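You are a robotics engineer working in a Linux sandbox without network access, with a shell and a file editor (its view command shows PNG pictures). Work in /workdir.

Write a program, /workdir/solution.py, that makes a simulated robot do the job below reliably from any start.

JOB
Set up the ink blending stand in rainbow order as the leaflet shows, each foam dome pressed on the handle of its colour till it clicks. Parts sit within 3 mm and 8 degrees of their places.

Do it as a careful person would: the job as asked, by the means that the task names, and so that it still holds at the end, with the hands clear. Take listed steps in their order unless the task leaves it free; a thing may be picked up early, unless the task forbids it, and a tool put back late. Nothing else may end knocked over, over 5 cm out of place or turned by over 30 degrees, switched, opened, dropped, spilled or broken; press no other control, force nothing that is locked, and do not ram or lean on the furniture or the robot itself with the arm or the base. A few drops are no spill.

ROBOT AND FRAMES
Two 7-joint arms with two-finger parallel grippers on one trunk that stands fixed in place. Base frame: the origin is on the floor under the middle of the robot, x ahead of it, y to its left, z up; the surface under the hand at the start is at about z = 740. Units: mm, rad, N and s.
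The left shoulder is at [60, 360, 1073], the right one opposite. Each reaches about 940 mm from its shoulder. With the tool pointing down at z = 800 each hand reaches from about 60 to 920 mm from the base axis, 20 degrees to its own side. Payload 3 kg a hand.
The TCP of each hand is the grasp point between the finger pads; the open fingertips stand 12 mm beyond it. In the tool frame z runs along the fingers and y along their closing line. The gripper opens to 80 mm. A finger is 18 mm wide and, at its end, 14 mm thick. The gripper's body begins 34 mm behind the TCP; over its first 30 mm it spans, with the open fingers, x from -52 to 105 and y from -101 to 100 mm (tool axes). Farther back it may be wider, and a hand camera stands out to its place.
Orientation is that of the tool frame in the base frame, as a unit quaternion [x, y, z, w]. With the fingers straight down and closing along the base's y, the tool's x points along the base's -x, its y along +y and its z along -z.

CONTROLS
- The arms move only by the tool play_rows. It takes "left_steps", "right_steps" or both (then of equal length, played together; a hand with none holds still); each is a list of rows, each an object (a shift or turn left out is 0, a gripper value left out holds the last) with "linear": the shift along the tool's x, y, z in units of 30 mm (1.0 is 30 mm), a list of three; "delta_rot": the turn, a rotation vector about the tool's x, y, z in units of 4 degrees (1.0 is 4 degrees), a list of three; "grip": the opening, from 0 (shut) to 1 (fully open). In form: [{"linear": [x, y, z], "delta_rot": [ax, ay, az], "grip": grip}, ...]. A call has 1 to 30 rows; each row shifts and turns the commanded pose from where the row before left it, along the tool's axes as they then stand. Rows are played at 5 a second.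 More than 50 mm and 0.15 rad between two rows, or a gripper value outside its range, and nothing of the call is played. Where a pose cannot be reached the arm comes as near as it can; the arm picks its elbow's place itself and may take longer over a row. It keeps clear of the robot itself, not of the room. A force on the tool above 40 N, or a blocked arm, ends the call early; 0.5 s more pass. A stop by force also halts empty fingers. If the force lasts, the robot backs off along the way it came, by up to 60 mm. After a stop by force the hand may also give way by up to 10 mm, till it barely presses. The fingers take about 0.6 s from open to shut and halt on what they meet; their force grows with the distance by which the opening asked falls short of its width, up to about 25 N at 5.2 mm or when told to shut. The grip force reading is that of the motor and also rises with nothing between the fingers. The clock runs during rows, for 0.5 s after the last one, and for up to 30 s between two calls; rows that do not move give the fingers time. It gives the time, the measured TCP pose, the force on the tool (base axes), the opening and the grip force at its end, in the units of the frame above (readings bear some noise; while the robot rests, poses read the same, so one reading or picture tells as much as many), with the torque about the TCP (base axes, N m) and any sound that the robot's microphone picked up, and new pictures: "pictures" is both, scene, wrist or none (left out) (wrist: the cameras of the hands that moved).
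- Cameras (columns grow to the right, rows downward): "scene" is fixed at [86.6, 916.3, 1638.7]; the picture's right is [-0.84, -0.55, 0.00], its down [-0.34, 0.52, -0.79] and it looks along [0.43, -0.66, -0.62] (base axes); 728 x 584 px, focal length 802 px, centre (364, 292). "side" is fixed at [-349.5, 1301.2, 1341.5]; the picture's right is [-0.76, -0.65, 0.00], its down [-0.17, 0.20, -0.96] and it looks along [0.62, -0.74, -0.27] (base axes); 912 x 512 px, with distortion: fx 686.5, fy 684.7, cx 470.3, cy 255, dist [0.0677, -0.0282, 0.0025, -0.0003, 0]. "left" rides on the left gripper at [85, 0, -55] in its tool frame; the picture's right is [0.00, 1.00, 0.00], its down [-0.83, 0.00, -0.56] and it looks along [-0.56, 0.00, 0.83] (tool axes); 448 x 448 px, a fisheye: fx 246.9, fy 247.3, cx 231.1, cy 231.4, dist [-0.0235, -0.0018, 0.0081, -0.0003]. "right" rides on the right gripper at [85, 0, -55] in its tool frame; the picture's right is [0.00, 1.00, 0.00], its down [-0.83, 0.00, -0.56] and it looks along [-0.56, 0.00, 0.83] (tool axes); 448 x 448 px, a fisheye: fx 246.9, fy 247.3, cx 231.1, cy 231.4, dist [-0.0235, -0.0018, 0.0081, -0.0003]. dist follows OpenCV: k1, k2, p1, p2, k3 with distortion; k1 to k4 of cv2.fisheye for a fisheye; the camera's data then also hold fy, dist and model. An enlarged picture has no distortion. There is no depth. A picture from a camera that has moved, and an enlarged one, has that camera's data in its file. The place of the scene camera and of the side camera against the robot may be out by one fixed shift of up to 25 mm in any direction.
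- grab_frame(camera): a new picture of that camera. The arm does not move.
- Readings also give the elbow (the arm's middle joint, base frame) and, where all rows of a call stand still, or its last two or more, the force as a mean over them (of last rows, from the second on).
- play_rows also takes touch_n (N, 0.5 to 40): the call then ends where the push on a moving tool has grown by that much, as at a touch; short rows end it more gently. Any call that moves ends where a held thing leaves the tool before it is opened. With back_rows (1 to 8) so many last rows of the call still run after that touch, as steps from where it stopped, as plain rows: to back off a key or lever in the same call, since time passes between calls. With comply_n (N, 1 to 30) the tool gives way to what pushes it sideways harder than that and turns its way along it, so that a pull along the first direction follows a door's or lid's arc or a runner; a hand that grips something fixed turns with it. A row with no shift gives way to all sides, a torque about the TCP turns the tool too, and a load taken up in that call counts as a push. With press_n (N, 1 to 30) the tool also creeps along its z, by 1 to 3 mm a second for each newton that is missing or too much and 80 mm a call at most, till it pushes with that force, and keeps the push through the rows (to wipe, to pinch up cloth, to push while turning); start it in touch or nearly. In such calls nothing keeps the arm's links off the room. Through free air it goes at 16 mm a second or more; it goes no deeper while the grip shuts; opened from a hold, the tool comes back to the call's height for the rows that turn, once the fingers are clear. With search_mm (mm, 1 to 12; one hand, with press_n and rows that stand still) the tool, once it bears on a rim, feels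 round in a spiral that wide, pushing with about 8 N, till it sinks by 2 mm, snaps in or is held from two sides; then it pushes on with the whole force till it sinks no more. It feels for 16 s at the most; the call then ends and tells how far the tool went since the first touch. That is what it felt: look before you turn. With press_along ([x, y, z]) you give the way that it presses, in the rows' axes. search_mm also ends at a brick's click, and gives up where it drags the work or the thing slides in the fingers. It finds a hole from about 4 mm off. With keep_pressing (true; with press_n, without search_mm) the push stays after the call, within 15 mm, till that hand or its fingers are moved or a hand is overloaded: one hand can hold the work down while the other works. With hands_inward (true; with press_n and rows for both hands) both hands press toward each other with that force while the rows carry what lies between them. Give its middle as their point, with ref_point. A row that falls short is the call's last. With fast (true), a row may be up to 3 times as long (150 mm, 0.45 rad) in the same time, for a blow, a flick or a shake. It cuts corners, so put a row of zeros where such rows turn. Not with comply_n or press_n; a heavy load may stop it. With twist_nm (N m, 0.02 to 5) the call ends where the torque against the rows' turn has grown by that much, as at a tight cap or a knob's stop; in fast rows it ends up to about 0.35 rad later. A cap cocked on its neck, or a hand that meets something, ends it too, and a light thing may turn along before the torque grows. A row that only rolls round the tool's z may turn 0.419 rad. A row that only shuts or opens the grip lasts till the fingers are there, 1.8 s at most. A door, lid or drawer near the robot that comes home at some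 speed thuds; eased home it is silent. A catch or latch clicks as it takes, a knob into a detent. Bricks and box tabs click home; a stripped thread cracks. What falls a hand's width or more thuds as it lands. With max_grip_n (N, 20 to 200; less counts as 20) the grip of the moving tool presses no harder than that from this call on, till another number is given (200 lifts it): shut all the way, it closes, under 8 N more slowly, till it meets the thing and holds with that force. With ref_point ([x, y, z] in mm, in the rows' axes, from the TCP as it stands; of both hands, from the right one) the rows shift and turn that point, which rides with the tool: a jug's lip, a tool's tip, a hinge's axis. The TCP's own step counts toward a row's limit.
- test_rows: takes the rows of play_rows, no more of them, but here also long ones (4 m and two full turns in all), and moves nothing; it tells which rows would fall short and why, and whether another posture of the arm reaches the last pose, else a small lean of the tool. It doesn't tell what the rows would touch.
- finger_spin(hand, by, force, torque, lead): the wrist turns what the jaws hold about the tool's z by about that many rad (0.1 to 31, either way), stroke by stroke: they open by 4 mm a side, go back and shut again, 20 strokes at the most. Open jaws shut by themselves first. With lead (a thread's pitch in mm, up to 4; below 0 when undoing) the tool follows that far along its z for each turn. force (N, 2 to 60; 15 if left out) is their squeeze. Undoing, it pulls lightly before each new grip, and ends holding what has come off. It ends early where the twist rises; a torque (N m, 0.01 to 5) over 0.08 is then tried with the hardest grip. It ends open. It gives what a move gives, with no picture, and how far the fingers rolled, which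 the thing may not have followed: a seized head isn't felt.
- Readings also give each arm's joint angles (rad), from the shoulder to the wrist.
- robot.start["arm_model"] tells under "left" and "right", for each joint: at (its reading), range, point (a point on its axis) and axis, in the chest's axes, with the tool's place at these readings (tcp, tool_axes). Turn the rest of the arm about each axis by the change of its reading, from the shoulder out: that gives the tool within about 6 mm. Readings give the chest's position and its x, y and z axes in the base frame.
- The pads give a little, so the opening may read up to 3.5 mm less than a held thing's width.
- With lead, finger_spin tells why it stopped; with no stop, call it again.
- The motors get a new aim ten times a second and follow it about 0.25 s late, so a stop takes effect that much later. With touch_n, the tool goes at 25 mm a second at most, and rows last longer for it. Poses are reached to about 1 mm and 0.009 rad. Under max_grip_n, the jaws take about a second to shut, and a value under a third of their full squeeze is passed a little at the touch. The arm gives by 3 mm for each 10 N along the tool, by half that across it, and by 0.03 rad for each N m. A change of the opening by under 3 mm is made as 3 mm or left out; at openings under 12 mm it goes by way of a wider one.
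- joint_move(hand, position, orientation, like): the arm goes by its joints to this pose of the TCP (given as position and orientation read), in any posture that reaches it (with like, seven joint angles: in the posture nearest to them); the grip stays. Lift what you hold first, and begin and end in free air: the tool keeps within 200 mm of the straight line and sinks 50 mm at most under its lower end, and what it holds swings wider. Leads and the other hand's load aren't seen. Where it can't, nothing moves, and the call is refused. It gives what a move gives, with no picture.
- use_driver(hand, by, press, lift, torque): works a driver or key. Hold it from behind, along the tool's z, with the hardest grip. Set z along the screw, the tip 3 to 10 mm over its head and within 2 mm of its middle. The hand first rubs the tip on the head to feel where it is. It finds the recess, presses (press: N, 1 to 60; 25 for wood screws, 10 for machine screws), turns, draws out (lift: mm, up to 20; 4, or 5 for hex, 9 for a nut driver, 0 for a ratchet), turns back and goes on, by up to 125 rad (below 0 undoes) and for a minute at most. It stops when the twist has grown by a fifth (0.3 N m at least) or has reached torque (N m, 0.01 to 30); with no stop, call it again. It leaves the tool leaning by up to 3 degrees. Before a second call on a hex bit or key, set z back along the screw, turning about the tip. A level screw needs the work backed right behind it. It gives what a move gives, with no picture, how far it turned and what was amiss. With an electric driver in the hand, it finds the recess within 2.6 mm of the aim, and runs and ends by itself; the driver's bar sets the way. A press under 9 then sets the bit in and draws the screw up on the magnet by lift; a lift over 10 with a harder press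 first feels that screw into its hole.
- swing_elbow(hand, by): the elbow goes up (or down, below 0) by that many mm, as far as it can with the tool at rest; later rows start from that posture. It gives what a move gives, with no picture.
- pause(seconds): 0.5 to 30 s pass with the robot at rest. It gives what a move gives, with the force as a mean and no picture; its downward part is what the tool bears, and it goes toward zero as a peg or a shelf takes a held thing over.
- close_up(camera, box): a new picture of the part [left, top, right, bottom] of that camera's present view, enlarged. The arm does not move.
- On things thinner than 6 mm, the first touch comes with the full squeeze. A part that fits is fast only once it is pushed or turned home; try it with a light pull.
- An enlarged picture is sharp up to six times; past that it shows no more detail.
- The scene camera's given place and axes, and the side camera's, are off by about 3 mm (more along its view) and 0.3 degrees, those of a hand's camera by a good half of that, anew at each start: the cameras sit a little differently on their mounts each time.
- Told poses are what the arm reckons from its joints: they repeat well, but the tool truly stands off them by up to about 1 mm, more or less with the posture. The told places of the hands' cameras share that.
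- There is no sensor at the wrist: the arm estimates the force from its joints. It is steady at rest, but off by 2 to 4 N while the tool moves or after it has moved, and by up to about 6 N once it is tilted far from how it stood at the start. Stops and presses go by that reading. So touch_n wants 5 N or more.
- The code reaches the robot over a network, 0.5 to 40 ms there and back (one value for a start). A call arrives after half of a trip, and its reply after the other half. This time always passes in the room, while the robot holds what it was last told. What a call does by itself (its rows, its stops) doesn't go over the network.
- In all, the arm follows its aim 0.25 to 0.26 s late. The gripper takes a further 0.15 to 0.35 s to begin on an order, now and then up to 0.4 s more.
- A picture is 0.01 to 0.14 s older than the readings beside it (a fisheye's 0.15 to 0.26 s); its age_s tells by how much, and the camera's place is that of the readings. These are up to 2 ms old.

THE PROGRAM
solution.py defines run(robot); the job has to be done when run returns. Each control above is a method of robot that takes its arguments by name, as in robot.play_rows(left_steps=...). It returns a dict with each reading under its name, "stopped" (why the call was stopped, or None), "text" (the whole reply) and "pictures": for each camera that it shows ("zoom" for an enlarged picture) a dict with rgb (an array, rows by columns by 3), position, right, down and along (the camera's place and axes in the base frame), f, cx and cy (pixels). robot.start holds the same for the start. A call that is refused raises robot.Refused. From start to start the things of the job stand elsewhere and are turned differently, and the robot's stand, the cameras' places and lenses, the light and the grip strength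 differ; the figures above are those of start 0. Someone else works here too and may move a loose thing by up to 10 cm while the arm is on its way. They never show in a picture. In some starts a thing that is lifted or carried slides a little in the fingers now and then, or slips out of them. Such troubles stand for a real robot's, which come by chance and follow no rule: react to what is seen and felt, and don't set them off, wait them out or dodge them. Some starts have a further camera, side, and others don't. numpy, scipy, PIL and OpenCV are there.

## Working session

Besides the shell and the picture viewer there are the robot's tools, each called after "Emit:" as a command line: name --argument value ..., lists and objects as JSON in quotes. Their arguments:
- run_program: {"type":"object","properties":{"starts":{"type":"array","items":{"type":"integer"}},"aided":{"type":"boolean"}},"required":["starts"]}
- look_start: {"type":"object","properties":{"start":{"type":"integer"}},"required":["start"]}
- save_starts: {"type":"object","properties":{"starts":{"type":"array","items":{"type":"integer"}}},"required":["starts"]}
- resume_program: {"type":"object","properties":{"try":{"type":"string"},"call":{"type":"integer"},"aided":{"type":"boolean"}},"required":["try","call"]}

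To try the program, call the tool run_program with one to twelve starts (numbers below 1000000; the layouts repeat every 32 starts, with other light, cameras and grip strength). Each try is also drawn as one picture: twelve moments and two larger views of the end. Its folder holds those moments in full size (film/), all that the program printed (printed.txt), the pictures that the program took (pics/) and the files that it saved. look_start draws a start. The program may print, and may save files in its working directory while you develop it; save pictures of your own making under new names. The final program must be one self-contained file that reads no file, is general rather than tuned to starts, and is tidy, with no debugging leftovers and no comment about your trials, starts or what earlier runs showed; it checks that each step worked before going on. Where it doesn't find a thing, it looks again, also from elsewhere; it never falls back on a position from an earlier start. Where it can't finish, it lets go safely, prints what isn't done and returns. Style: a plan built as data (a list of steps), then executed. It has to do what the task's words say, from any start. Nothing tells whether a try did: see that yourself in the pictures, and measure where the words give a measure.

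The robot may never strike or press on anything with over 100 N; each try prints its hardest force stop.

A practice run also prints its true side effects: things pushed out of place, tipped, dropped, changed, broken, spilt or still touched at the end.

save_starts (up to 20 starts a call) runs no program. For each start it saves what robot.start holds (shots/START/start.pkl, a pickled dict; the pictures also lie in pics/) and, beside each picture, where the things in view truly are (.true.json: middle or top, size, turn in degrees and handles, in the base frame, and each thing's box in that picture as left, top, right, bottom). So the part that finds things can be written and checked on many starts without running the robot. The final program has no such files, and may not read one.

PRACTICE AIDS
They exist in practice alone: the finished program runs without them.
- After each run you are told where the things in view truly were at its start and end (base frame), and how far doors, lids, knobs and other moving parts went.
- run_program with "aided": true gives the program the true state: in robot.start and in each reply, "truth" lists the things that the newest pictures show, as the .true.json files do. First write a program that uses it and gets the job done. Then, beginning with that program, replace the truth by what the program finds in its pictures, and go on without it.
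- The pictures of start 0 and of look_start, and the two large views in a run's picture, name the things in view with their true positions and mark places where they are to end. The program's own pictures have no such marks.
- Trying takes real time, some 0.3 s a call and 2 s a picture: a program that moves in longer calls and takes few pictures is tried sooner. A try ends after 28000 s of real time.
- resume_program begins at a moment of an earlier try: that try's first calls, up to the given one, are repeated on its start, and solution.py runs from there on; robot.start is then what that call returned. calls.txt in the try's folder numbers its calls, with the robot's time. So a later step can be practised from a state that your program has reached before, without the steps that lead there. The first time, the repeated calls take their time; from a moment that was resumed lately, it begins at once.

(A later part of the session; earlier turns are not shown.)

```bash
cd /workdir && cat runs/014_start0/printed.txt | cut -c1-200 | head -330
```

```text
red ink  t 10.4 real 29
    grasp right c2.2 [868.0, -477.0, 767.0] tilt 13 roll -3 bend 43 o48 direct
    seen red ink [869.7, -477.3, 739.0] tilt 0.3 sup 1.0 moved 0.8
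    grasp right c3.0 [870.0, -477.0, 768.0] tilt 19 roll -4 bend 37 o48 direct
    seen red ink [870.2, -477.3, 738.8] tilt 0.2 sup 1.0 moved 0.5
    shut 35.2 25.6 at [-0.6, 0.2, -0.1]
    hold [9.7, 0.1, 26.0] axis [-17.1, -0.1] was [9.5, -0.7, 27.1] sup 0.57 w 35.2
    place seatings right c1.2 [702.0, -64.0, 776.0] tilt 17 roll 19 bend 31 o0
    place seatings right c0.4 [701.0, -64.0, 777.0] tilt 17 roll 19 bend 31 o0
    hold [9.9, -0.5, 26.4] axis [-19.1, 0.3] was [9.7, 0.1, 26.0] sup 0.68 w 35.2
    place seatings right c0.6 [700.0, -65.0, 778.0] tilt 19 roll 19 bend 30 o0
    down nudge 0.0 [0.7, 0.2, -0.2] F [0.6, -0.1, 2.1] click False w 35.2
    result red ink True [-0.3, -0.7, -0.5] tilt 0.6 sup 1.0
orange ink  t 57.8 real 103
    grasp right c2.2 [613.0, -429.0, 775.0] tilt 4 roll 23 bend 18 o48 direct
    seen orange ink [614.7, -427.7, 748.3] tilt 0.4 sup 1.0 moved 0.2
    grasp right c1.7 [615.0, -428.0, 775.0] tilt 0 roll 22 bend 24 o48 direct
    seen orange ink [614.9, -427.7, 748.5] tilt 0.2 sup 1.0 moved 0.4
    shut 35.2 25.1 at [-0.0, 0.2, -0.4]
    hold [0.5, -0.4, 25.9] axis [0.6, 0.1] was [0.2, -0.2, 26.1] sup 0.84 w 35.2
    place seatings None
    place standings right c0.7 [424.0, -251.0, 766.0] tilt 0 roll 27 bend 5 o0
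    hold [0.5, -0.5, 26.0] axis [0.4, 0.1] was [0.5, -0.4, 25.9] sup 0.71 w 35.2
orange ink  t 85.1 real 151
    grasp right c1.6 [424.0, -252.0, 767.0] tilt 0 roll 27 bend 5 o48 direct
    seen orange ink [423.3, -251.6, 739.3] tilt 0.6 sup 1.0 moved 0.9
    grasp right c1.6 [423.0, -252.0, 766.0] tilt 0 roll 27 bend 5 o48 direct
    seen orange ink [423.7, -251.5, 739.5] tilt 0.4 sup 0.97 moved 0.4
    shut 35.2 24.3 at [0.4, -0.3, -0.2]
    hold [0.0, -0.4, 25.8] axis [0.8, 0.1] was [-0.3, 0.3, 26.3] sup 0.7 w 35.2
    place seatings None
    place standings right c0.4 [424.0, -252.0, 766.0] tilt 0 roll 27 bend 5 o0
    hold [-0.1, 0.0, 25.8] axis [0.6, -0.1] was [0.0, -0.4, 25.8] sup 0.81 w 35.2
    ! t 105.8 stopped in row 6 (right hand): the force on the tool changed by as much as was asked {} [-0.8, 0.8, 0.7]
orange ink  t 108.6 real 193
    grasp right c1.7 [424.0, -252.0, 767.0] tilt 0 roll 27 bend 5 o48 direct
    seen orange ink [423.9, -251.2, 739.6] tilt 0.4 sup 1.0 moved 0.6
    grasp right c1.6 [424.0, -251.0, 766.0] tilt 0 roll 27 bend 5 o48 direct
    seen orange ink [423.7, -251.3, 739.6] tilt 0.6 sup 0.98 moved 0.2
    shut 35.2 25.4 at [0.8, -0.1, -0.1]
    hold [-0.3, 0.1, 26.3] axis [0.4, -0.1] was [-0.1, 0.8, 26.4] sup 0.71 w 35.2
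    place seatings right c2.3 [649.0, -64.0, 782.0] tilt 0 roll 107 bend 35 o0
    place seatings right c1.4 [649.0, -64.0, 782.0] tilt 0 roll 107 bend 35 o0
    hold [-0.0, 0.0, 26.1] axis [0.1, -0.9] was [-0.3, 0.1, 26.3] sup 0.8 w 35.2
    place seatings right c2.4 [649.0, -64.0, 781.0] tilt 0 roll -72 bend 37 o0
    hold [0.5, -0.1, 25.8] axis [-0.1, 0.1] was [-0.0, 0.0, 26.1] sup 0.63 w 35.2
    place seatings None
Setback: the orange ink cannot be lined up with its seat
    hold [-0.3, -0.5, 26.5] axis [0.1, -0.1] was [0.5, -0.1, 25.8] sup 0.63 w 35.2
    place standings right c0.8 [424.0, 85.0, 767.0] tilt 0 roll -96 bend 25 o0
    hold [0.0, -0.0, 26.2] axis [0.5, 0.0] was [-0.3, -0.5, 26.5] sup 0.7 w 35.2
orange ink  t 150.0 real 273
    grasp right c1.3 [424.0, 84.0, 767.0] tilt 0 roll -96 bend 24 o48 direct
    seen orange ink [424.3, 83.2, 739.6] tilt 0.7 sup 1.0 moved 0.8
    grasp right c1.3 [424.0, 83.0, 766.0] tilt 0 roll -96 bend 25 o48 direct
    seen orange ink [424.2, 83.4, 739.3] tilt 0.4 sup 1.0 moved 0.3
    shut 35.2 25.0 at [-0.4, 0.4, -0.8]
    hold [-0.7, -0.1, 25.3] axis [0.2, -0.1] was [-0.2, -0.4, 25.7] sup 0.76 w 35.2
    place seatings None
    place standings right c0.1 [423.0, 84.0, 765.0] tilt 0 roll -96 bend 25 o0
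    hold [-0.7, -0.1, 25.5] axis [0.0, -0.0] was [-0.7, -0.1, 25.3] sup 0.7 w 35.2
orange ink  t 173.7 real 315
    grasp right c1.3 [424.0, 84.0, 767.0] tilt 0 roll -96 bend 25 o48 direct
    seen orange ink [424.1, 83.8, 739.2] tilt 0.6 sup 1.0 moved 1.0
    grasp right c1.3 [424.0, 84.0, 766.0] tilt 0 roll -96 bend 25 o48 direct
    seen orange ink [424.0, 83.5, 739.3] tilt 0.2 sup 1.0 moved 0.3
    shut 35.2 25.2 at [-0.0, 0.6, 0.4]
    hold [-0.0, -0.2, 26.7] axis [0.4, -0.4] was [0.0, -0.3, 26.9] sup 0.76 w 35.2
    place seatings right c2.0 [649.0, -64.0, 781.0] tilt 0 roll -72 bend 37 o0
    place seatings right c1.2 [649.0, -65.0, 780.0] tilt 0 roll -72 bend 37 o0
    hold [0.4, -0.4, 26.5] axis [-0.2, -0.3] was [-0.0, -0.2, 26.7] sup 0.63 w 35.2
    place seatings right c1.3 [649.0, -64.0, 781.0] tilt 0 roll -72 bend 36 o0
    ! t 200.6 stopped in row 9 (right hand): the force on the tool changed by as much as was asked {} [-1.1, 1.1, 1.3]
    down nudge 0.0 [0.2, -0.7, 3.4] F [-1.1, 1.1, 1.3] click False w 35.2
    result orange ink True [0.9, 0.7, 0.6] tilt 0.4 sup 0.98
yellow ink  t 203.4 real 372
    grasp right c2.4 [535.0, -541.0, 765.0] tilt 6 roll 33 bend 12 o48 direct
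    seen yellow ink [535.8, -542.9, 740.2] tilt 0.4 sup 1.0 moved 2.0
    grasp right c1.7 [536.0, -543.0, 767.0] tilt 0 roll 33 bend 18 o48 direct
    seen yellow ink [536.1, -542.6, 739.8] tilt 0.3 sup 1.0 moved 0.5
    shut 35.2 25.3 at [-0.6, -0.5, -0.2]
    hold [-0.8, -0.0, 26.4] axis [0.3, 0.0] was [-0.7, -0.2, 26.3] sup 0.96 w 35.2
    place seatings right c2.2 [597.0, -64.0, 781.0] tilt 0 roll 105 bend 30 o0
    place seatings right c1.3 [597.0, -64.0, 781.0] tilt 0 roll 105 bend 30 o0
    hold [-0.6, -0.0, 29.8] axis [-0.7, -0.2] was [-0.8, -0.0, 26.4] sup 0.98 w 34.9
    place seatings right c0.6 [597.0, -64.0, 782.0] tilt 0 roll 105 bend 31 o0
    hold [-0.6, 0.0, 29.6] axis [-0.6, -0.2] was [-0.6, -0.0, 29.8] sup 0.98 w 34.9
    place seatings right c0.6 [597.0, -64.0, 782.0] tilt 0 roll 105 bend 31 o0
    down nudge 0.0 [0.3, -0.1, -0.1] F [-0.8, 0.3, 2.8] click False w 34.9
    result yellow ink True [-0.5, 0.1, 0.6] tilt 0.4 sup 1.0
green ink  t 236.7 real 433
    grasp right c2.1 [696.0, -472.0, 774.0] tilt 2 roll 129 bend 31 o48 direct
    seen green ink [695.2, -472.5, 748.7] tilt 0.8 sup 0.98 moved 1.6
    grasp right c1.4 [695.0, -472.0, 775.0] tilt 0 roll 129 bend 34 o48 direct
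    seen green ink [695.1, -472.6, 748.2] tilt 0.7 sup 1.0 moved 0.5
    shut 35.2 25.5 at [-0.0, 0.5, -0.3]
    hold [0.5, -0.1, 26.0] axis [0.5, -0.2] was [0.2, 0.4, 26.2] sup 0.85 w 35.2
    place seatings right c2.5 [545.0, -63.0, 781.0] tilt 0 roll -77 bend 27 o0
    place seatings right c1.4 [545.0, -64.0, 781.0] tilt 0 roll -77 bend 27 o0
    hold [0.8, -0.2, 25.9] axis [0.3, -0.1] was [0.5, -0.1, 26.0] sup 0.88 w 35.2
    place seatings None
Setback: the green ink cannot be lined up with its seat
    hold [1.0, -0.3, 26.3] axis [0.1, -0.2] was [0.8, -0.2, 25.9] sup 0.85 w 35.2
    place standings right c0.8 [425.0, 84.0, 766.0] tilt 0 roll -96 bend 25 o0
    hold [0.8, -0.4, 26.3] axis [0.4, -0.0] was [1.0, -0.3, 26.3] sup 0.85 w 35.2
green ink  t 273.6 real 504
    grasp right c1.3 [424.0, 84.0, 767.0] tilt 0 roll -96 bend 25 o48 direct
    seen green ink [423.9, 84.2, 739.5] tilt 0.2 sup 1.0 moved 0.7
    grasp right c1.3 [424.0, 84.0, 766.0] tilt 0 roll -96 bend 25 o48 direct
    seen green ink [424.0, 84.5, 739.6] tilt 0.3 sup 1.0 moved 0.3
    shut 35.2 24.7 at [-0.7, -0.3, 0.5]
    hold [-0.6, -0.2, 27.2] axis [0.4, -0.5] was [-0.7, 0.6, 27.0] sup 0.92 w 35.2
    place seatings right c1.9 [545.0, -63.0, 781.0] tilt 0 roll -77 bend 26 o0
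    place seatings right c1.1 [544.0, -63.0, 781.0] tilt 0 roll -77 bend 26 o0
    hold [-0.5, -0.3, 29.5] axis [0.1, -0.1] was [-0.6, -0.2, 27.2] sup 0.96 w 35.2
    place seatings right c0.5 [544.0, -63.0, 781.0] tilt 0 roll -77 bend 26 o0
    hold [-0.3, -0.1, 30.0] axis [-0.0, -0.1] was [-0.5, -0.3, 29.5] sup 0.98 w 35.2
    place seatings right c0.4 [544.0, -63.0, 781.0] tilt 0 roll -77 bend 26 o0
    down nudge 0.0 [0.3, -0.3, 0.3] F [0.6, 0.8, 0.2] click False w 35.2
    result green ink True [0.1, 0.4, 0.5] tilt 0.2 sup 1.0
blue ink  t 305.2 real 562
    grasp left c2.1 [540.0, -214.0, 765.0] tilt 1 roll 48 bend 47 o48 direct
    seen blue ink [541.5, -213.4, 740.6] tilt 0.4 sup 1.0 moved 2.5
    grasp left c1.4 [542.0, -213.0, 767.0] tilt 0 roll 49 bend 49 o48 direct
    seen blue ink [541.7, -213.4, 741.0] tilt 0.4 sup 1.0 moved 0.4
    shut 35.2 25.1 at [0.2, -0.7, -0.2]
    hold [0.9, -0.0, 26.8] axis [0.5, 0.0] was [0.7, 0.5, 26.3] sup 0.86 w 35.2
    place seatings left c2.1 [494.0, -63.0, 781.0] tilt 0 roll 88 bend 30 o0
    place seatings left c1.2 [495.0, -62.0, 782.0] tilt 0 roll 88 bend 30 o0
    hold [1.1, 0.0, 26.8] axis [0.2, -0.1] was [0.9, -0.0, 26.8] sup 0.83 w 35.2
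    place seatings left c1.2 [495.0, -62.0, 783.0] tilt 0 roll 88 bend 30 o0
    ! t 337.2 stopped in row 9 (left hand): the force on the tool changed by as much as was asked {} [1.1, -0.6, 2.1]
    down nudge 0.0 [-0.2, -0.0, 2.6] F [1.1, -0.6, 2.1] click False w 35.2
    result blue ink True [-0.5, -0.3, 0.1] tilt 0.6 sup 1.0
purple ink  t 340.0 real 620
    grasp right c1.8 [713.0, -342.0, 774.0] tilt 3 roll -28 bend 29 o48 direct
    seen purple ink [714.0, -342.2, 748.1] tilt 0.3 sup 1.0 moved 1.0
    grasp right c1.5 [714.0, -342.0, 775.0] tilt 0 roll -28 bend 35 o48 direct
    seen purple ink [713.7, -342.1, 748.1] tilt 0.2 sup 1.0 moved 0.3
    shut 35.2 24.5 at [-0.3, -1.0, -0.4]
    hold [-0.5, -0.1, 25.5] axis [0.3, -0.0] was [-0.6, 0.9, 26.1] sup 0.83 w 35.2
    place seatings None
    place standings right c0.8 [448.0, 156.0, 765.0] tilt 0 roll -8 bend 33 o0
    ! t 365.1 stopped in row 6 (right hand): the held thing left the tool {'heard': 'thud'} [-0.7, -1.1, 0.6]
Setback: the right arm did not get there: stopped in row 6 (right hand): the held thing left the tool; the commanded pose is now the measured one
    hold [26.3, -2.5, 14.3] axis [-44.9, -28.9] was [-0.5, -0.1, 25.5] sup 0.29 w 0.0
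Setback: the purple ink has left the fingers
purple ink  t 365.1 real 661
    hunted purple ink [804.2, -140.9, 767.4] tilt 174.3 [0.92, 0.2]
    grasp right c13.0 [797.0, -143.0, 769.0] tilt 24 roll -48 bend 11 o48
    seen purple ink [803.1, -140.2, 770.4] tilt 172.8 sup 0.69 moved 3.3
    grasp right c11.8 [798.0, -141.0, 767.0] tilt 22 roll -49 bend 14 o48
    seen purple ink [808.2, -139.5, 773.0] tilt 170.8 sup 0.66 moved 5.7
    shut 36.2 24.8 at [0.2, -0.3, -0.6]
    hold [3.3, -0.3, 1.6] axis [5.1, -2.7] was [-6.2, 0.7, -1.8] sup 0.86 w 36.2
    place standings None
    place layings None
Setback: there is no place for the purple ink as it is held
    hold [3.2, -0.4, 1.7] axis [4.8, -2.3] was [3.3, -0.3, 1.6] sup 0.88 w 36.2
    place standings None
    place layings None
Setback: there is no place for the purple ink as it is held
    hold [3.2, -0.3, 1.8] axis [4.6, -2.4] was [3.2, -0.4, 1.7] sup 0.86 w 36.2
    place standings None
    place layings None
Setback: there is no place for the purple ink as it is held
    hold [3.3, -0.4, 1.7] axis [4.8, -2.0] was [3.2, -0.3, 1.8] sup 0.86 w 36.2
    place standings None
    place layings None
Setback: there is no place for the purple ink as it is held
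purple ink  t 405.4 real 746
purple ink  t 405.4 real 748
purple ink  t 405.4 real 750
purple ink  t 405.4 real 753
purple ink  t 405.4 real 755
purple ink  t 405.4 real 758
purple ink  t 405.4 real 760
purple ink  t 405.4 real 763
red handle  t 405.4 real 799
    grasp left c2.0 [626.0, 226.0, 812.0] tilt 9 roll 23 bend 16 o43 direct
    seen red handle [626.1, 224.8, 749.4] tilt 0.2 sup 0.97 moved 1.7
    grasp left c1.2 [626.0, 225.0, 811.0] tilt 10 roll 23 bend 16 o43 direct
    seen red handle [625.5, 225.4, 749.6] tilt 0.2 sup 0.98 moved 0.9
    shut 31.0 24.6 at [-0.4, -0.8, -0.7]
    hold [10.6, 1.1, 59.6] axis [-10.3, -1.0] was [10.7, 1.0, 59.7] sup 0.91 w 31.0
    place seatings left c0.7 [701.0, -132.0, 810.0] tilt 10 roll 21 bend 48 o0
    place seatings left c0.2 [700.0, -133.0, 809.0] tilt 10 roll 21 bend 48 o0
    hold [10.6, 0.9, 58.9] axis [-10.1, -0.9] was [10.6, 1.1, 59.6] sup 1.0 w 31.0
    place seatings left c0.3 [701.0, -133.0, 809.0] tilt 10 roll 21 bend 48 o0
    down nudge 0.0 [-0.1, -0.3, 0.3] F [0.5, -0.9, -1.8] click False w 31.0
    result red handle True [-0.1, 0.3, -0.5] tilt 0.3 sup 1.0
orange handle  t 469.5 real 901
    grasp left c0.8 [777.0, 415.0, 802.0] tilt 0 roll 17 bend 45 o43 direct
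    seen orange handle [778.0, 414.9, 740.2] tilt 0.4 sup 0.86 moved 1.9
    grasp left c0.1 [778.0, 415.0, 800.0] tilt 0 roll 17 bend 46 o43 direct
    seen orange handle [777.6, 415.0, 740.1] tilt 0.3 sup 0.9 moved 0.5
    shut 31.0 24.9 at [0.1, -0.5, -0.2]
    hold [0.1, 0.8, 59.9] axis [-0.2, -0.6] was [0.1, 0.7, 59.8] sup 0.69 w 31.0
    place seatings left c0.9 [649.0, -132.0, 809.0] tilt 0 roll 44 bend 55 o0
    place seatings left c0.0 [649.0, -133.0, 808.0] tilt 0 roll 44 bend 55 o0
    hold [1.5, 0.2, 61.1] axis [0.2, -0.0] was [0.1, 0.8, 59.9] sup 0.88 w 30.7
    place seatings left c0.0 [650.0, -134.0, 810.0] tilt 0 roll 44 bend 57 o0
    hold [1.0, 0.6, 62.9] axis [-0.5, -0.1] was [1.5, 0.2, 61.1] sup 0.87 w 30.7
    place seatings left c0.1 [649.0, -133.0, 812.0] tilt 0 roll 44 bend 55 o0
    down nudge 0.0 [-0.4, 0.0, -0.1] F [0.2, -1.0, -0.5] click False w 30.7
    result orange handle True [0.8, -0.2, 0.0] tilt 0.5 sup 0.9
yellow handle  t 502.4 real 971
    grasp left c0.1 [677.0, 289.0, 812.0] tilt 1 roll 45 bend 32 o43 direct
    seen yellow handle [675.9, 288.6, 750.6] tilt 0.9 sup 0.94 moved 3.0
    grasp left c0.2 [676.0, 289.0, 811.0] tilt 0 roll 45 bend 34 o43 direct
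    seen yellow handle [676.7, 288.7, 749.6] tilt 0.6 sup 0.97 moved 1.3
    shut 31.0 24.7 at [-0.3, -0.3, -0.4]
    hold [-1.3, 0.2, 60.3] axis [-0.3, 0.1] was [-0.5, 0.2, 59.6] sup 0.86 w 31.0
    place seatings left c0.2 [595.0, -131.0, 809.0] tilt 0 roll 46 bend 47 o0
    place seatings left c0.0 [596.0, -131.0, 809.0] tilt 0 roll 46 bend 47 o0
    hold [0.7, 0.2, 57.2] axis [0.7, 0.1] was [-1.3, 0.2, 60.3] sup 0.99 w 31.0
    place seatings left c0.1 [598.0, -133.0, 806.0] tilt 0 roll 46 bend 49 o0
    hold [0.8, 0.2, 56.7] axis [0.8, 0.1] was [0.7, 0.2, 57.2] sup 0.99 w 31.0
    place seatings left c0.1 [598.0, -133.0, 806.0] tilt 0 roll 46 bend 50 o0
    ! t 529.6 stopped in row 3 (left hand): the force on the tool changed by as much as was asked {} [0.6, -0.5, 0.8]
    down nudge 0.0 [0.4, -0.3, 22.9] F [0.6, -0.5, 0.8] click False w 31.0
    place seatings left c0.0 [598.0, -133.0, 806.0] tilt 0 roll 46 bend 50 o0
    hold [0.8, 0.2, 56.9] axis [0.6, 0.1] was [0.8, 0.2, 56.7] sup 0.97 w 31.0
    place seatings left c0.0 [598.0, -133.0, 806.0] tilt 0 roll 46 bend 49 o0
    ! t 536.4 stopped in row 3 (left hand): the force on the tool changed by as much as was asked {} [1.8, -2.4, -1.3]
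    down nudge -1.1 [0.4, -0.6, 22.5] F [1.8, -2.4, -1.3] click False w 31.0
    place seatings left c0.0 [598.0, -133.0, 806.0] tilt 0 roll 46 bend 49 o0
    hold [1.1, 0.2, 57.1] axis [0.4, 0.1] was [0.8, 0.2, 56.9] sup 1.0 w 31.0
    place seatings left c0.0 [598.0, -133.0, 806.0] tilt 0 roll 46 bend 49 o0
    ! t 543.1 stopped in row 7 (left hand): the force on the tool changed by as much as was asked {} [0.2, -1.5, -0.3]
    down nudge 1.1 [0.1, -0.0, 2.5] F [0.2, -1.5, -0.3] click False w 31.0
    result yellow handle True [1.0, -0.7, 0.5] tilt 0.6 sup 0.95
green handle  t 545.9 real 1065
    grasp left c0.3 [670.0, 55.0, 800.0] tilt 0 roll 49 bend 39 o43 direct
    seen green handle [669.3, 54.1, 740.4] tilt 0.2 sup 0.96 moved 1.5
    grasp left c0.1 [669.0, 54.0, 800.0] tilt 0 roll 49 bend 41 o43 direct
    seen green handle [669.6, 54.2, 740.4] tilt 0.2 sup 0.92 moved 0.3
    shut 31.0 24.9 at [0.1, 0.5, 0.5]
    hold [-0.3, -0.2, 60.5] axis [-0.3, 0.4] was [-0.1, -0.6, 60.5] sup 0.75 w 31.0
    place seatings left c0.1 [544.0, -131.0, 809.0] tilt 0 roll 49 bend 42 o0
    place seatings left c0.0 [544.0, -131.0, 809.0] tilt 0 roll 49 bend 42 o0
    hold [-0.9, -0.3, 61.8] axis [-1.1, 0.4] was [-0.3, -0.2, 60.5] sup 0.99 w 31.0
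    place seatings left c0.1 [543.0, -130.0, 811.0] tilt 1 roll 49 bend 41 o0
    down nudge 0.0 [-0.1, 0.5, 0.1] F [3.5, -3.7, -0.9] click False w 31.0
    result green handle True [-0.6, 0.1, -0.6] tilt 0.3 sup 0.94
blue handle  t 574.0 real 1122
    grasp left c0.3 [677.0, 221.0, 811.0] tilt 0 roll 52 bend 36 o43 direct
    seen blue handle [677.3, 220.5, 749.4] tilt 0.3 sup 0.9 moved 1.8
    grasp left c0.1 [677.0, 221.0, 809.0] tilt 0 roll 52 bend 35 o43 direct
    seen blue handle [677.5, 220.4, 749.2] tilt 0.4 sup 0.86 moved 0.4
    shut 31.0 24.8 at [0.1, -0.2, 0.1]
    hold [-0.3, 0.4, 60.0] axis [-0.2, -0.2] was [-0.0, 0.2, 60.1] sup 0.88 w 31.0
    place seatings left c0.1 [492.0, -130.0, 809.0] tilt 0 roll 52 bend 37 o0
    place seatings left c0.1 [492.0, -130.0, 809.0] tilt 0 roll 52 bend 37 o0
    hold [0.2, 0.6, 59.6] axis [-0.1, -0.0] was [-0.3, 0.4, 60.0] sup 1.0 w 31.0
    place seatings left c0.0 [493.0, -131.0, 808.0] tilt 0 roll 52 bend 38 o0
    down nudge 0.0 [-0.1, -0.1, 0.0] F [1.2, -1.8, 0.4] click False w 31.0
    result blue handle True [0.2, -0.4, -0.1] tilt 0.4 sup 0.92
purple handle  t 600.7 real 1172
    grasp left c0.2 [665.0, 360.0, 801.0] tilt 0 roll 55 bend 32 o43 direct
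    seen purple handle [664.6, 360.5, 740.5] tilt 0.1 sup 0.92 moved 0.7
    grasp left c0.1 [665.0, 360.0, 800.0] tilt 0 roll 55 bend 31 o43 direct
    seen purple handle [664.5, 360.5, 740.5] tilt 0.2 sup 0.98 moved 0.1
    shut 31.0 25.5 at [-0.4, 0.2, 1.0]
    hold [-0.6, -0.5, 61.2] axis [-0.5, 0.9] was [-0.4, -0.2, 61.0] sup 0.86 w 31.0
    place seatings left c0.2 [440.0, -129.0, 810.0] tilt 1 roll 56 bend 34 o0
    place seatings left c0.0 [440.0, -129.0, 810.0] tilt 1 roll 56 bend 34 o0
    hold [0.5, -0.4, 59.3] axis [0.3, 1.2] was [-0.6, -0.5, 61.2] sup 1.0 w 31.0
    place seatings left c0.1 [441.0, -131.0, 808.0] tilt 1 roll 56 bend 35 o0
    hold [0.9, -1.0, 58.7] axis [0.4, 1.1] was [0.5, -0.4, 59.3] sup 0.97 w 31.0
    place seatings left c0.1 [442.0, -131.0, 808.0] tilt 1 roll 56 bend 35 o0
    ! t 626.4 stopped in row 7 (left hand): the force on the tool changed by as much as was asked {} [-1.5, -1.7, 0.1]
    down nudge 0.0 [0.0, -0.2, 2.0] F [-1.5, -1.7, 0.1] click False w 31.0
    result purple handle True [-0.3, -0.4, -0.0] tilt 0.4 sup 0.93
red dome  t 629.2 real 1229
    grasp right c8.4 [524.0, -366.0, 759.0] tilt 8 roll -17 bend 16 o43
    seen red dome [524.2, -364.6, 740.7] tilt 0.1 sup 1.0 moved 2.1
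    grasp right c0.8 [524.0, -365.0, 755.0] tilt 0 roll -32 bend 12 o43 direct
    seen red dome [524.2, -364.8, 740.4] tilt 0.0 sup 0.98 moved 0.4
    shut 24.0 13.3 at [0.1, -0.3, 0.7]
    hold [-0.1, -0.6, 15.8] axis [-0.6, 0.1] was [0.1, 0.3, 15.2] sup 1.0 w 24.3
    place seatings right c0.2 [700.0, -133.0, 826.0] tilt 0 roll -35 bend 42 o0
    place seatings right c0.1 [699.0, -135.0, 826.0] tilt 0 roll -35 bend 41 o0
    hold [0.4, -0.5, 15.4] axis [-0.6, 0.3] was [-0.1, -0.6, 15.8] sup 1.0 w 24.3
    handle [[-0.5, -0.6, -1.7], [-1.5, -1.2, 60.3]] sup 0.96
    place seatings right c0.0 [701.0, -133.0, 824.0] tilt 0 roll -35 bend 42 o0
    hold [0.3, 0.0, 15.4] axis [-0.9, 0.1] was [0.4, -0.5, 15.4] sup 1.0 w 24.3
    handle [[-0.5, -1.0, -1.6], [-1.3, -1.6, 60.4]] sup 0.92
    place seatings right c0.1 [701.0, -133.0, 824.0] tilt 0 roll -35 bend 41 o0
    ! t 661.6 stopped in row 8 (right hand): the force on the tool changed by as much as was asked {} [0.0, -0.7, 3.0]
    down nudge 0.0 [0.9, 0.2, 7.2] F [0.0, -0.7, 3.0] click False w 30.4
    place seatings right c0.0 [701.0, -133.0, 824.0] tilt 0 roll -35 bend 41 o0
    hold [1.6, -0.3, 15.2] axis [-1.8, -0.7] was [0.3, 0.0, 15.4] sup 1.0 w 30.4
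    handle [[-0.4, -0.8, -1.8], [-1.5, -1.2, 60.2]] sup 0.94
    place seatings right c0.1 [702.0, -133.0, 824.0] tilt 1 roll -35 bend 39 o0
    ! t 670.2 stopped in row 7 (right hand): the force on the tool changed by as much as was asked {} [0.6, 0.0, 0.2]
    down nudge -1.1 [0.9, -0.5, 8.2] F [0.6, 0.0, 0.2] click False w 30.4
    place seatings right c0.1 [702.0, -133.0, 824.0] tilt 1 roll -35 bend 39 o0
    hold [1.4, 0.1, 14.9] axis [-1.9, -0.1] was [1.6, -0.3, 15.2] sup 1.0 w 30.4
    handle [[-0.5, -1.0, -1.3], [-1.4, -1.6, 60.7]] sup 0.96
    place seatings right c0.1 [702.0, -133.0, 824.0] tilt 1 roll -35 bend 39 o0
    ! t 677.4 stopped in row 9 (right hand): the force on the tool changed by as much as was asked {} [-1.5, 0.3, 2.0]
    down nudge 1.1 [-0.1, -0.5, 2.7] F [-1.5, 0.3, 2.0] click False w 30.4
    result red dome True [0.4, -0.3, 1.5] tilt 1.1 sup 1.0
    place seatings right c0.1 [700.0, -134.0, 845.0] tilt 0 roll -35 bend 44 o0
    ! t 685.5  {'heard': 'snap'} [-0.9, -0.2, 13.7]
    pressed 15 [1.5, 1.0, -0.4] [-0.9, -0.2, 13.7] True
Setback: the right arm did not get there: out of reach
orange dome  t 688.5 real 1344
    grasp left c3.2 [865.0, 250.0, 758.0] tilt 13 roll 53 bend 37 o43 direct
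    seen orange dome [863.2, 249.7, 741.3] tilt 0.4 sup 1.0 moved 0.5
    grasp left c1.8 [863.0, 250.0, 757.0] tilt 9 roll 52 bend 45 o43 direct
    seen orange dome [863.3, 249.6, 741.2] tilt 0.2 sup 1.0 moved 0.2
    shut 24.3 13.2 at [0.3, -1.0, -0.5]
    hold [3.6, 0.3, 14.5] axis [-9.9, -0.1] was [2.9, 1.0, 15.1] sup 0.95 w 24.3
    place seatings left c0.7 [647.0, -136.0, 826.0] tilt 9 roll 54 bend 39 o0
    stand [3.9, 2.2, -0.5] sup 1.0
    place seatings left c0.3 [651.0, -133.0, 826.0] tilt 9 roll 54 bend 39 o0
    hold [3.9, 0.3, 14.9] axis [-7.9, 0.2] was [3.6, 0.3, 14.5] sup 0.88 w 24.3
    handle [[3.3, 0.1, 0.7], [2.8, 0.4, 62.7]] sup 0.9
    place seatings left c0.3 [650.0, -134.0, 827.0] tilt 7 roll 54 bend 43 o0
    down nudge 0.0 [0.8, -0.7, 1.7] F [-1.0, -0.7, 0.8] click False w 30.4
    result orange dome True [-1.7, -0.3, 1.2] tilt 0.8 sup 1.0
    place seatings left c0.6 [646.0, -133.0, 847.0] tilt 0 roll 54 bend 58 o0
    ! t 733.6  {'heard': 'snap'} [-0.5, 0.5, 12.3]
    pressed 15 [2.2, -1.9, -1.1] [-0.5, 0.5, 12.3] True
Setback: the left arm did not get there: out of reach
yellow dome  t 736.6 real 1429
    grasp right c1.2 [600.0, -333.0, 764.0] tilt 6 roll -74 bend 31 o43 direct
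    seen yellow dome [599.2, -332.1, 749.6] tilt 0.3 sup 1.0 moved 1.5
```

View /workdir/runs/014_start0/film.png

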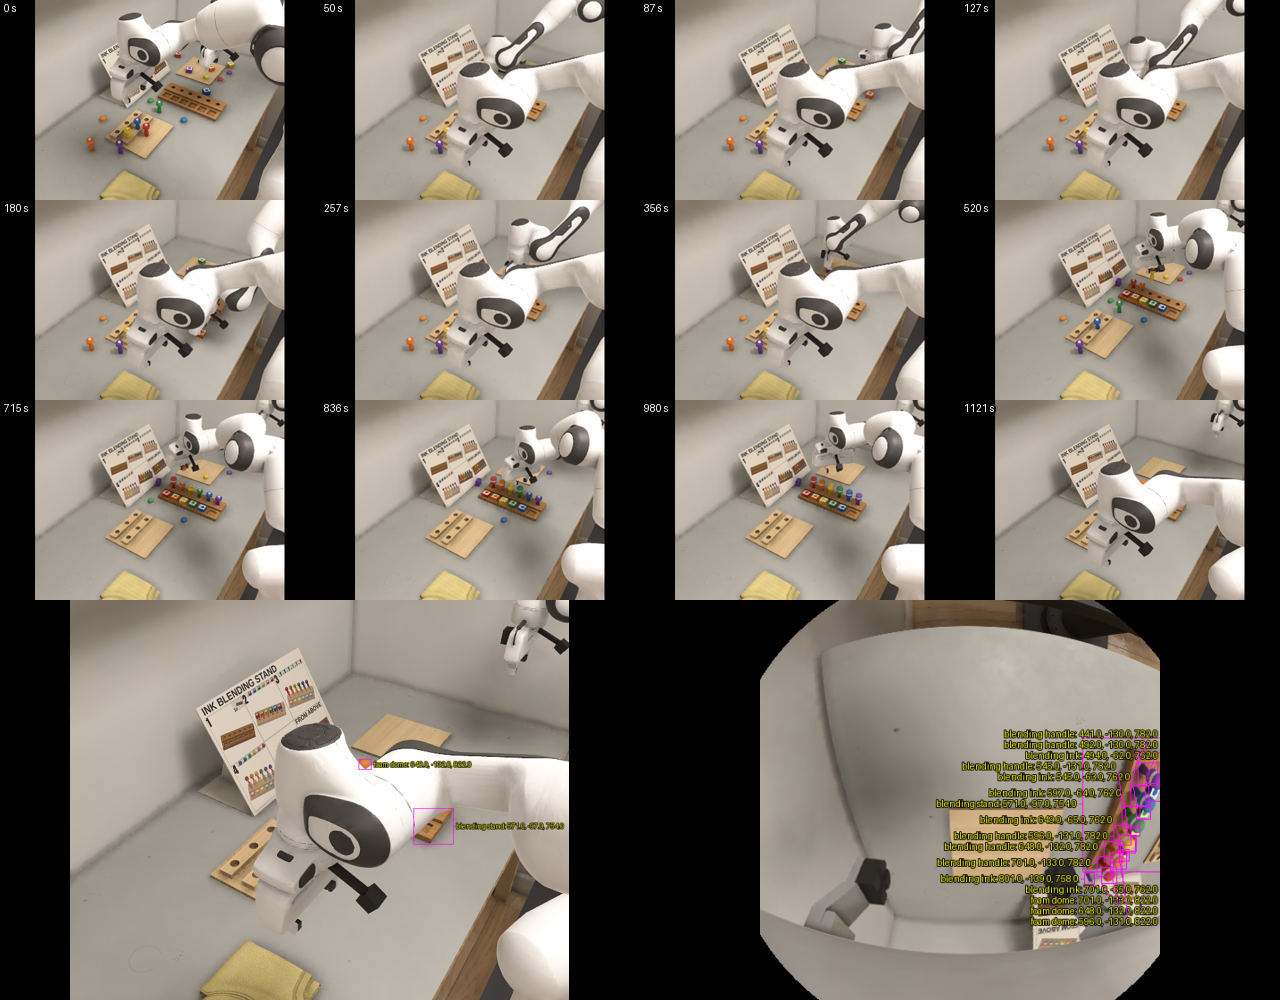

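```bash
cd /workdir && cat runs/014_start0/printed.txt | cut -c1-200 | sed -n '330,470p'; cat dev/devnotes.py
```

```text
    seen yellow dome [599.2, -332.1, 749.6] tilt 0.3 sup 1.0 moved 1.5
    grasp right c0.5 [599.0, -332.0, 764.0] tilt 0 roll -74 bend 21 o43 direct
    seen yellow dome [599.4, -332.4, 748.9] tilt 0.5 sup 1.0 moved 0.7
    shut 24.6 9.7 at [0.1, -0.3, -0.0]
    hold [0.7, -0.0, 14.5] axis [-1.0, 0.1] was [0.3, 0.2, 14.5] sup 1.0 w 24.6
    place seatings right c0.5 [597.0, -131.0, 826.0] tilt 0 roll -68 bend 30 o0
    neighbour purple ink [801.5, -141.9, 767.1] -> None
    place seatings right c0.0 [596.0, -132.0, 825.0] tilt 0 roll -69 bend 30 o0
    hold [1.0, -0.4, 14.2] axis [-1.0, -0.5] was [0.7, -0.0, 14.5] sup 1.0 w 24.6
    handle [[1.7, -0.2, 1.0], [1.0, -0.3, 63.0]] sup 0.94
    place seatings right c0.1 [596.0, -132.0, 825.0] tilt 1 roll -69 bend 31 o0
    down nudge 0.0 [-0.6, 0.3, 0.8] F [-0.7, -0.5, 2.7] click False w 30.7
    result yellow dome True [0.2, 0.1, 1.3] tilt 1.7 sup 1.0
    place seatings right c0.1 [595.0, -132.0, 846.0] tilt 0 roll -68 bend 34 o0
    ! t 777.0  {'heard': 'snap'} [-1.9, 0.3, 10.6]
    pressed 15 [2.1, -0.3, -1.6] [-1.9, 0.3, 10.6] True
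    lifted [-1.7, -0.2, 24.3]
green dome  t 778.7 real 1503
    grasp right c1.3 [750.0, 13.0, 755.0] tilt 10 roll -26 bend 38 o43 direct
    seen green dome [748.2, 11.8, 739.9] tilt 0.4 sup 1.0 moved 4.5
    grasp left c0.2 [748.0, 12.0, 754.0] tilt 0 roll 28 bend 54 o43 direct
    seen green dome [749.0, 12.7, 742.0] tilt 0.2 sup 1.0 moved 2.4
    grasp left c0.0 [749.0, 13.0, 756.0] tilt 0 roll 28 bend 54 o43 direct
    seen green dome [749.0, 12.7, 741.5] tilt 0.1 sup 1.0 moved 0.5
    shut 24.3 10.8 at [0.2, -0.4, -0.7]
    hold [0.5, 0.4, 13.9] axis [0.2, -0.5] was [0.4, 0.2, 13.8] sup 1.0 w 24.3
    place seatings left c0.9 [545.0, -133.0, 823.0] tilt 0 roll 59 bend 44 o0
    place seatings left c0.0 [546.0, -132.0, 824.0] tilt 0 roll 59 bend 44 o0
    hold [1.3, 0.5, 13.5] axis [-0.7, -0.1] was [0.5, 0.4, 13.9] sup 1.0 w 24.3
    handle [[-0.2, -0.5, -0.4], [-0.3, 0.2, 61.6]] sup 0.92
    place seatings left c0.2 [546.0, -132.0, 824.0] tilt 0 roll 59 bend 43 o0
    ! t 816.1 stopped in row 8 (left hand): the force on the tool changed by as much as was asked {} [0.5, -0.9, 1.3]
    down nudge 0.0 [0.2, -0.3, 7.5] F [0.5, -0.9, 1.3] click False w 30.7
    place seatings left c0.1 [546.0, -132.0, 824.0] tilt 0 roll 59 bend 43 o0
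    hold [1.3, 0.4, 13.5] axis [-0.6, -0.6] was [1.3, 0.5, 13.5] sup 1.0 w 30.7
    handle [[0.0, -0.2, -0.3], [-0.4, 0.1, 61.7]] sup 0.88
    place seatings left c0.2 [546.0, -132.0, 824.0] tilt 0 roll 59 bend 43 o0
    ! t 822.5 stopped in row 7 (left hand): the force on the tool changed by as much as was asked {} [1.5, -0.8, -1.1]
    down nudge -1.1 [1.1, -0.8, 8.1] F [1.5, -0.8, -1.1] click False w 30.7
    place seatings left c0.1 [546.0, -132.0, 824.0] tilt 0 roll 59 bend 43 o0
    hold [1.3, 0.2, 13.8] axis [-0.9, -0.4] was [1.3, 0.4, 13.5] sup 1.0 w 30.7
    handle [[0.0, 0.1, -0.4], [-0.3, 0.2, 61.6]] sup 0.92
    place seatings left c0.1 [546.0, -132.0, 824.0] tilt 0 roll 59 bend 42 o0
    down nudge 1.1 [0.7, -0.6, 2.1] F [0.2, -1.2, 4.3] click False w 30.7
    result green dome True [1.0, -0.0, 2.5] tilt 0.7 sup 1.0
    place seatings left c0.1 [546.0, -131.0, 846.0] tilt 0 roll 59 bend 46 o0
    ! t 841.3  {'heard': 'snap'} [0.0, 0.2, 15.6]
    pressed 15 [1.5, -1.6, -0.2] [0.0, 0.2, 15.6] True
Setback: the left arm did not get there: out of reach
blue dome  t 844.3 real 1636
    grasp left c0.9 [533.0, 48.0, 755.0] tilt 6 roll 62 bend 15 o43 direct
    seen blue dome [532.2, 48.3, 741.2] tilt 0.2 sup 0.98 moved 2.6
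    grasp right c0.1 [532.0, 48.0, 756.0] tilt 0 roll -26 bend 30 o43 direct
    seen blue dome [532.0, 47.3, 740.3] tilt 0.8 sup 1.0 moved 1.3
    grasp right c0.0 [532.0, 47.0, 755.0] tilt 0 roll -26 bend 30 o43 direct
    seen blue dome [532.1, 47.5, 739.9] tilt 0.5 sup 1.0 moved 0.4
    shut 24.6 13.6 at [0.9, -0.1, 0.8]
    hold [0.4, 0.1, 15.9] axis [-0.4, -0.0] was [0.3, 0.8, 15.3] sup 1.0 w 24.3
    place seatings right c0.2 [494.0, -130.0, 827.0] tilt 0 roll -28 bend 23 o0
    place seatings right c0.0 [492.0, -131.0, 825.0] tilt 0 roll -28 bend 23 o0
    hold [0.2, -0.8, 15.8] axis [-0.6, -1.1] was [0.4, 0.1, 15.9] sup 1.0 w 24.3
    handle [[0.8, -0.1, 0.1], [-0.5, -0.8, 62.1]] sup 0.86
    place seatings right c0.1 [492.0, -130.0, 825.0] tilt 1 roll -28 bend 22 o0
    down nudge 0.0 [0.8, 0.3, 1.3] F [-1.6, 0.2, 4.6] click False w 30.7
    result blue dome True [1.0, 1.5, 1.9] tilt 1.3 sup 0.97
    place seatings right c0.1 [493.0, -130.0, 845.0] tilt 0 roll -28 bend 26 o0
    ! t 885.2  {'heard': 'snap'} [-2.0, -1.0, 13.5]
    pressed 15 [1.7, 1.7, -0.4] [-2.0, -1.0, 13.5] True
    lifted [-1.8, -1.7, 24.2]
purple dome  t 886.9 real 1708
    grasp right c0.5 [507.0, -458.0, 755.0] tilt 2 roll -31 bend 10 o43 direct
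    seen purple dome [507.3, -457.9, 740.4] tilt 0.2 sup 1.0 moved 0.7
    grasp right c0.1 [507.0, -458.0, 755.0] tilt 0 roll -31 bend 11 o43 direct
    seen purple dome [507.2, -457.9, 740.1] tilt 0.2 sup 1.0 moved 0.3
    shut 24.3 14.4 at [-0.2, -0.2, -0.5]
    hold [-0.8, -0.5, 14.3] axis [0.3, 0.1] was [-0.3, 0.2, 14.0] sup 1.0 w 24.3
    place seatings right c0.1 [440.0, -130.0, 824.0] tilt 0 roll -32 bend 20 o0
    place seatings right c0.0 [439.0, -132.0, 825.0] tilt 0 roll -31 bend 20 o0
    hold [-0.6, 0.1, 14.5] axis [-0.2, -0.4] was [-0.8, -0.5, 14.3] sup 1.0 w 24.3
    handle [[-0.0, -0.9, -1.3], [-1.1, -1.8, 60.7]] sup 0.96
    place seatings right c0.8 [440.0, -130.0, 824.0] tilt 0 roll -46 bend 19 o0
    hold [0.5, -0.4, 13.5] axis [-0.6, -0.5] was [-0.6, 0.1, 14.5] sup 1.0 w 24.3
    handle [[0.0, -1.0, -1.0], [-0.7, -1.5, 60.9]] sup 0.95
    place seatings right c0.2 [440.0, -130.0, 824.0] tilt 0 roll -47 bend 19 o0
    ! t 918.1  {'heard': 'snap'} [-2.0, -0.5, 3.2]
    down nudge 0.0 [0.2, 0.1, 0.5] F [-2.0, -0.5, 3.2] click True w 30.1
    result purple dome True [0.1, 0.3, 0.5] tilt 1.3 sup 0.99
    place seatings right c0.2 [701.0, -134.0, 845.0] tilt 0 roll -50 bend 44 o0
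    pressed 15 [2.0, 0.3, -0.6] [-1.4, -0.4, 14.0] False
    pressed 23 [2.9, 0.8, -0.8] [-2.6, -0.7, 23.0] False
    pressed 30 [3.6, 0.7, -0.9] [-1.8, 0.4, 29.5] False
    pressed 30 [3.8, 1.2, -0.7] [-2.1, -0.2, 29.2] False
Setback: the right arm did not get there: out of reach
    place seatings right c0.2 [645.0, -135.0, 847.0] tilt 0 roll -51 bend 38 o0
    pressed 15 [2.5, 0.8, -2.7] [-1.4, -0.2, 16.3] False
    pressed 23 [3.3, 0.3, -2.9] [-1.5, -0.5, 22.9] False
    pressed 30 [4.5, 0.7, -2.8] [-0.8, -1.7, 29.6] False
    pressed 30 [5.0, 0.2, -2.9] [-0.7, -1.9, 31.1] False
Setback: the right arm did not get there: out of reach
    place seatings right c0.4 [544.0, -134.0, 846.0] tilt 0 roll -55 bend 30 o0
    pressed 15 [2.3, 0.7, -1.6] [-2.0, -0.5, 16.1] False
    pressed 23 [2.7, 0.7, -1.7] [-2.4, 0.3, 22.3] False
    pressed 30 [3.7, 1.1, -1.6] [-2.3, 0.0, 30.5] False
    pressed 30 [3.8, 1.4, -1.6] [-2.6, -0.4, 30.0] False
Setback: the right arm did not get there: out of reach
    result red ink True [-0.3, -0.7, 0.7] tilt 0.5 sup 1.0
    result red dome True [2.5, 1.2, 2.8] tilt 1.5 sup 1.0
    result orange ink True [0.9, 0.6, 2.2] tilt 0.1 sup 0.91
    result orange dome True [-2.7, -1.1, 1.1] tilt 2.0 sup 1.0
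    result yellow ink True [-0.8, -1.1, 0.6] tilt 2.7 sup 1.0
    result yellow dome False [-0.3, -1.1, -1.5] tilt 8.1 sup 1.0
    result green ink False [-0.5, -3.1, -1.7] tilt 6.4 sup 0.98
    result green dome True [-1.0, -1.2, 0.5] tilt 5.5 sup 1.0
    result blue ink True [0.2, -2.1, 0.8] tilt 6.1 sup 0.94
    result blue dome True [-0.2, 0.1, 0.8] tilt 0.9 sup 0.94
    result purple dome False [0.0, 0.0, 0.0] tilt 0.0 sup 0.0
yellow dome ASIDE t 963.7 real 1867
    grasp left c6.5 [596.0, -132.0, 824.0] tilt 2 roll 41 bend 53 o43
    seen yellow dome [596.0, -130.9, 812.3] tilt 1.5 sup 1.0 moved 3.5
green ink  t 979.8 real 1888
purple dome ASIDE t 979.8 real 1893
    grasp right c5.9 [440.0, -129.0, 824.0] tilt 0 roll -32 bend 19 o43
    seen purple dome [440.4, -130.5, 810.4] tilt 1.2 sup 1.0 moved 2.7
green ink  t 997.6 real 1918
green ink  t 997.6 real 1919
green ink  t 997.6 real 1921
green ink  t 997.6 real 1922
purple ink  t 997.6 real 1925
purple ink  t 997.6 real 1927
purple ink  t 997.6 real 1930
purple ink  t 997.6 real 1932
purple ink  t 997.6 real 1935
    place seatings right c0.2 [701.0, -132.0, 843.0] tilt 0 roll -35 bend 44 o0
    pressed 15 [2.4, 1.3, 0.9] [-2.0, -0.3, 13.7] False
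    pressed 23 [3.5, 1.9, 0.7] [-2.0, 0.8, 21.8] False
    pressed 30 [3.8, 2.2, 0.6] [-2.2, 1.0, 29.4] False
    pressed 30 [3.8, 2.2, 0.6] [-2.2, 0.9, 29.5] False
Setback: the right arm did not get there: out of reach
    place seatings right c0.2 [645.0, -134.0, 845.0] tilt 0 roll -36 bend 38 o0
    pressed 15 [2.3, 0.2, -0.8] [-1.6, -0.4, 15.5] False
    pressed 23 [3.1, 0.4, -1.1] [-1.0, -0.8, 22.0] False

# dev helpers
import time as _time
def note(*a): print(*a, flush=True)
def note_reply(arm, reply):
    extra = {k: v for k, v in reply.items() if not k.startswith(('left', 'right', 'chest', 'truth', 'pictures', 'text', 'time', 'stopped'))}
    if reply['stopped'] or extra: note('    ! t', reply['time'], (reply['stopped'] or '').split(';')[0][:90], extra, reply[arm.side + '_wrist_force'])
def r1(v, n=1): return np.round(v, n).tolist()
T0 = _time.time()
def describe(o):
    return '%s c%.1f %s tilt %d roll %d bend %d o%d%s' % (o.arm.side, o.cost, r1(o.pose[:3, 3], 0), np.degrees(np.arccos(min(1, -o.pose[2, 2]))), o.arm.roll(o.pose) / DEG, o.arm.bend(o.pose) / DEG, o.opening, ' direct' if o.direct else '')
```

```bash
cd /workdir && cat dev/mont.py dev/lib.py; grep -n "" runs/014_start0/calls.txt | awk -F'[ :]' '1' | sed -n '1,5p'; grep -n " 36[0-9]\.\| 3[7-9][0-9]\.\| 40[0-5]\." runs/014_start0/calls.txt | cut -c1-150; ls runs/014_start0/pics | wc -l
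```

```text
import sys,cv2,numpy as np,os,glob
def mont(files,out,cols=4,size=None):
    ims=[]
    for f in files:
        im=cv2.imread(f) if isinstance(f,str) else f
        if size: 
            s=size/max(im.shape[:2]); im=cv2.resize(im,None,fx=s,fy=s,interpolation=cv2.INTER_AREA if s<1 else cv2.INTER_CUBIC)
        im=im.copy()
        if isinstance(f,str): cv2.putText(im,os.path.basename(f)[:-4],(4,14),0,.45,(0,0,255),1)
        ims.append(im)
    H=max(i.shape[0] for i in ims);W=max(i.shape[1] for i in ims)
    rows=(len(ims)+cols-1)//cols
    M=np.zeros((H*rows,W*min(cols,len(ims)),3),np.uint8)
    for k,i in enumerate(ims): M[k//cols*H:k//cols*H+i.shape[0],k%cols*W:k%cols*W+i.shape[1]]=i
    cv2.imwrite(out,M)
if __name__=='__main__':
    # mont.py run cols size names...
    d=glob.glob('/workdir/runs/%s*'%sys.argv[1])[0]
    fs=[]
    for n in sys.argv[4:]: fs+=sorted(glob.glob(d+'/pics/%s*.png'%n))+sorted(glob.glob(d+'/%s*.png'%n))
    mont(fs,'/workdir/pics/z.png',int(sys.argv[2]),int(sys.argv[3]) or None)
import sys; sys.path.insert(0,'/workdir/dev')
import sol as S, numpy as np, cv2, glob, os, functools
from data import *
from mont import mont
np.set_printoptions(precision=2,suppress=True,linewidth=170)
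@functools.cache
def calib(run):
    d=glob.glob('/workdir/runs/%s'%run)[0]
    out={}
    for side in ('left','right'):
        ps=[pic(f) for f in sorted(glob.glob(d+'/pics/00[1-9]_%s.png'%side))][:6]
        w=S.table_white(ps)
        out[side]=(S.camera_offset([S.View(p,tool_of(p),80,np.zeros(3),w) for p in ps]),w)
    return out
def V(run,name,side,opening):
    p=rp(run+'/',name) if False else pic(glob.glob('/workdir/runs/%s/pics/%s_*.png'%(run,name))[0])
    for k in ('position','right','down','along'): p[k]=np.array(p[k])
    o,w=calib(run)[side]
    return S.View(p,tool_of(p),opening,o,w)
def frames(run):
    """(name, side, is_zoom) of the hand pictures after the survey"""
    side=None
    for f in sorted(glob.glob('/workdir/runs/%s/pics/*.png'%run),key=lambda f:int(os.path.basename(f).split('_')[0])):
        n,k=os.path.basename(f)[:-4].split('_')
        if k in('left','right'): side=k
        if int(n)>9 and k in ('left','right','zoom'): yield n,side,k=='zoom'
def stand_true(run):
    t=truth(start_of(run))['stand']
    return S.frame((*t['centre'][:2],740),S.turn(S.Z*t['yaw']*S.DEG))
1:1 1.8 s play_rows
2:2 3.3 s play_rows
3:3 4.9 s play_rows
4:4 7.2 s play_rows
5:5 8.8 s play_rows
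290:290 362.0 s play_rows
291:291 362.0 s close_up
292:292 363.6 s test_rows
293:293 365.1 s play_rows
294:294 365.1 s close_up
295:295 368.5 s play_rows
296:296 368.5 s grab_frame
297:297 368.5 s close_up
298:298 371.3 s test_rows
299:299 375.2 s play_rows
300:300 375.2 s grab_frame
301:301 375.2 s close_up
302:302 376.7 s test_rows
303:303 378.9 s play_rows
304:304 378.9 s close_up
305:305 380.1 s play_rows
306:306 382.4 s play_rows
307:307 384.0 s play_rows
308:308 386.3 s play_rows
309:309 386.3 s close_up
310:310 389.2 s close_up
311:311 391.7 s close_up
312:312 394.4 s close_up
313:313 399.8 s play_rows
314:314 402.3 s play_rows
315:315 403.7 s play_rows
316:316 405.4 s play_rows
418
```

```bash
cd /workdir && ls runs/014_start0/pics | grep png | sort -n | sed -n '60,110p' | tr '\n' ' '; cat runs/014_start0/pics/$(ls runs/014_start0/pics | grep json | sort -n | sed -n '100p')
```

```text
207_zoom.png 210_zoom.png 216_zoom.png 220_right.png 221_zoom.png 224_zoom.png 229_zoom.png 233_right.png 236_zoom.png 238_zoom.png 241_zoom.png 249_right.png 250_zoom.png 253_zoom.png 262_zoom.png 265_right.png 268_zoom.png 271_zoom.png 281_zoom.png 285_left.png 286_zoom.png 289_zoom.png 297_zoom.png 300_left.png 303_zoom.png 310_zoom.png 314_right.png 315_zoom.png 318_zoom.png 327_zoom.png 330_zoom.png 332_right.png 333_zoom.png 337_right.png 338_zoom.png 341_zoom.png 346_zoom.png 347_zoom.png 348_zoom.png 349_zoom.png 359_left.png 360_zoom.png 363_zoom.png 371_zoom.png 374_left.png 377_zoom.png 384_zoom.png 387_left.png 388_zoom.png 391_zoom.png 396_zoom.png {"position": [549.9, 276.9, 940.4], "right": [0.5661, 0.8244, -0.0021], "down": [0.5916, -0.4044, 0.6974], "along": [0.574, -0.3961, -0.7167], "f": 246.9, "cx": 231.1, "cy": 231.4, "fy": 247.3, "dist": [-0.0235, -0.0018, 0.0081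, -0.0003], "model": "fisheye", "age_s": 0.189}
```

```bash
cd /workdir && python3 dev/mont.py 014_start0 4 320 327_ 330_ 332_ 333_ 337_ 338_ 341_ 346_
```

```text
(no output)
```

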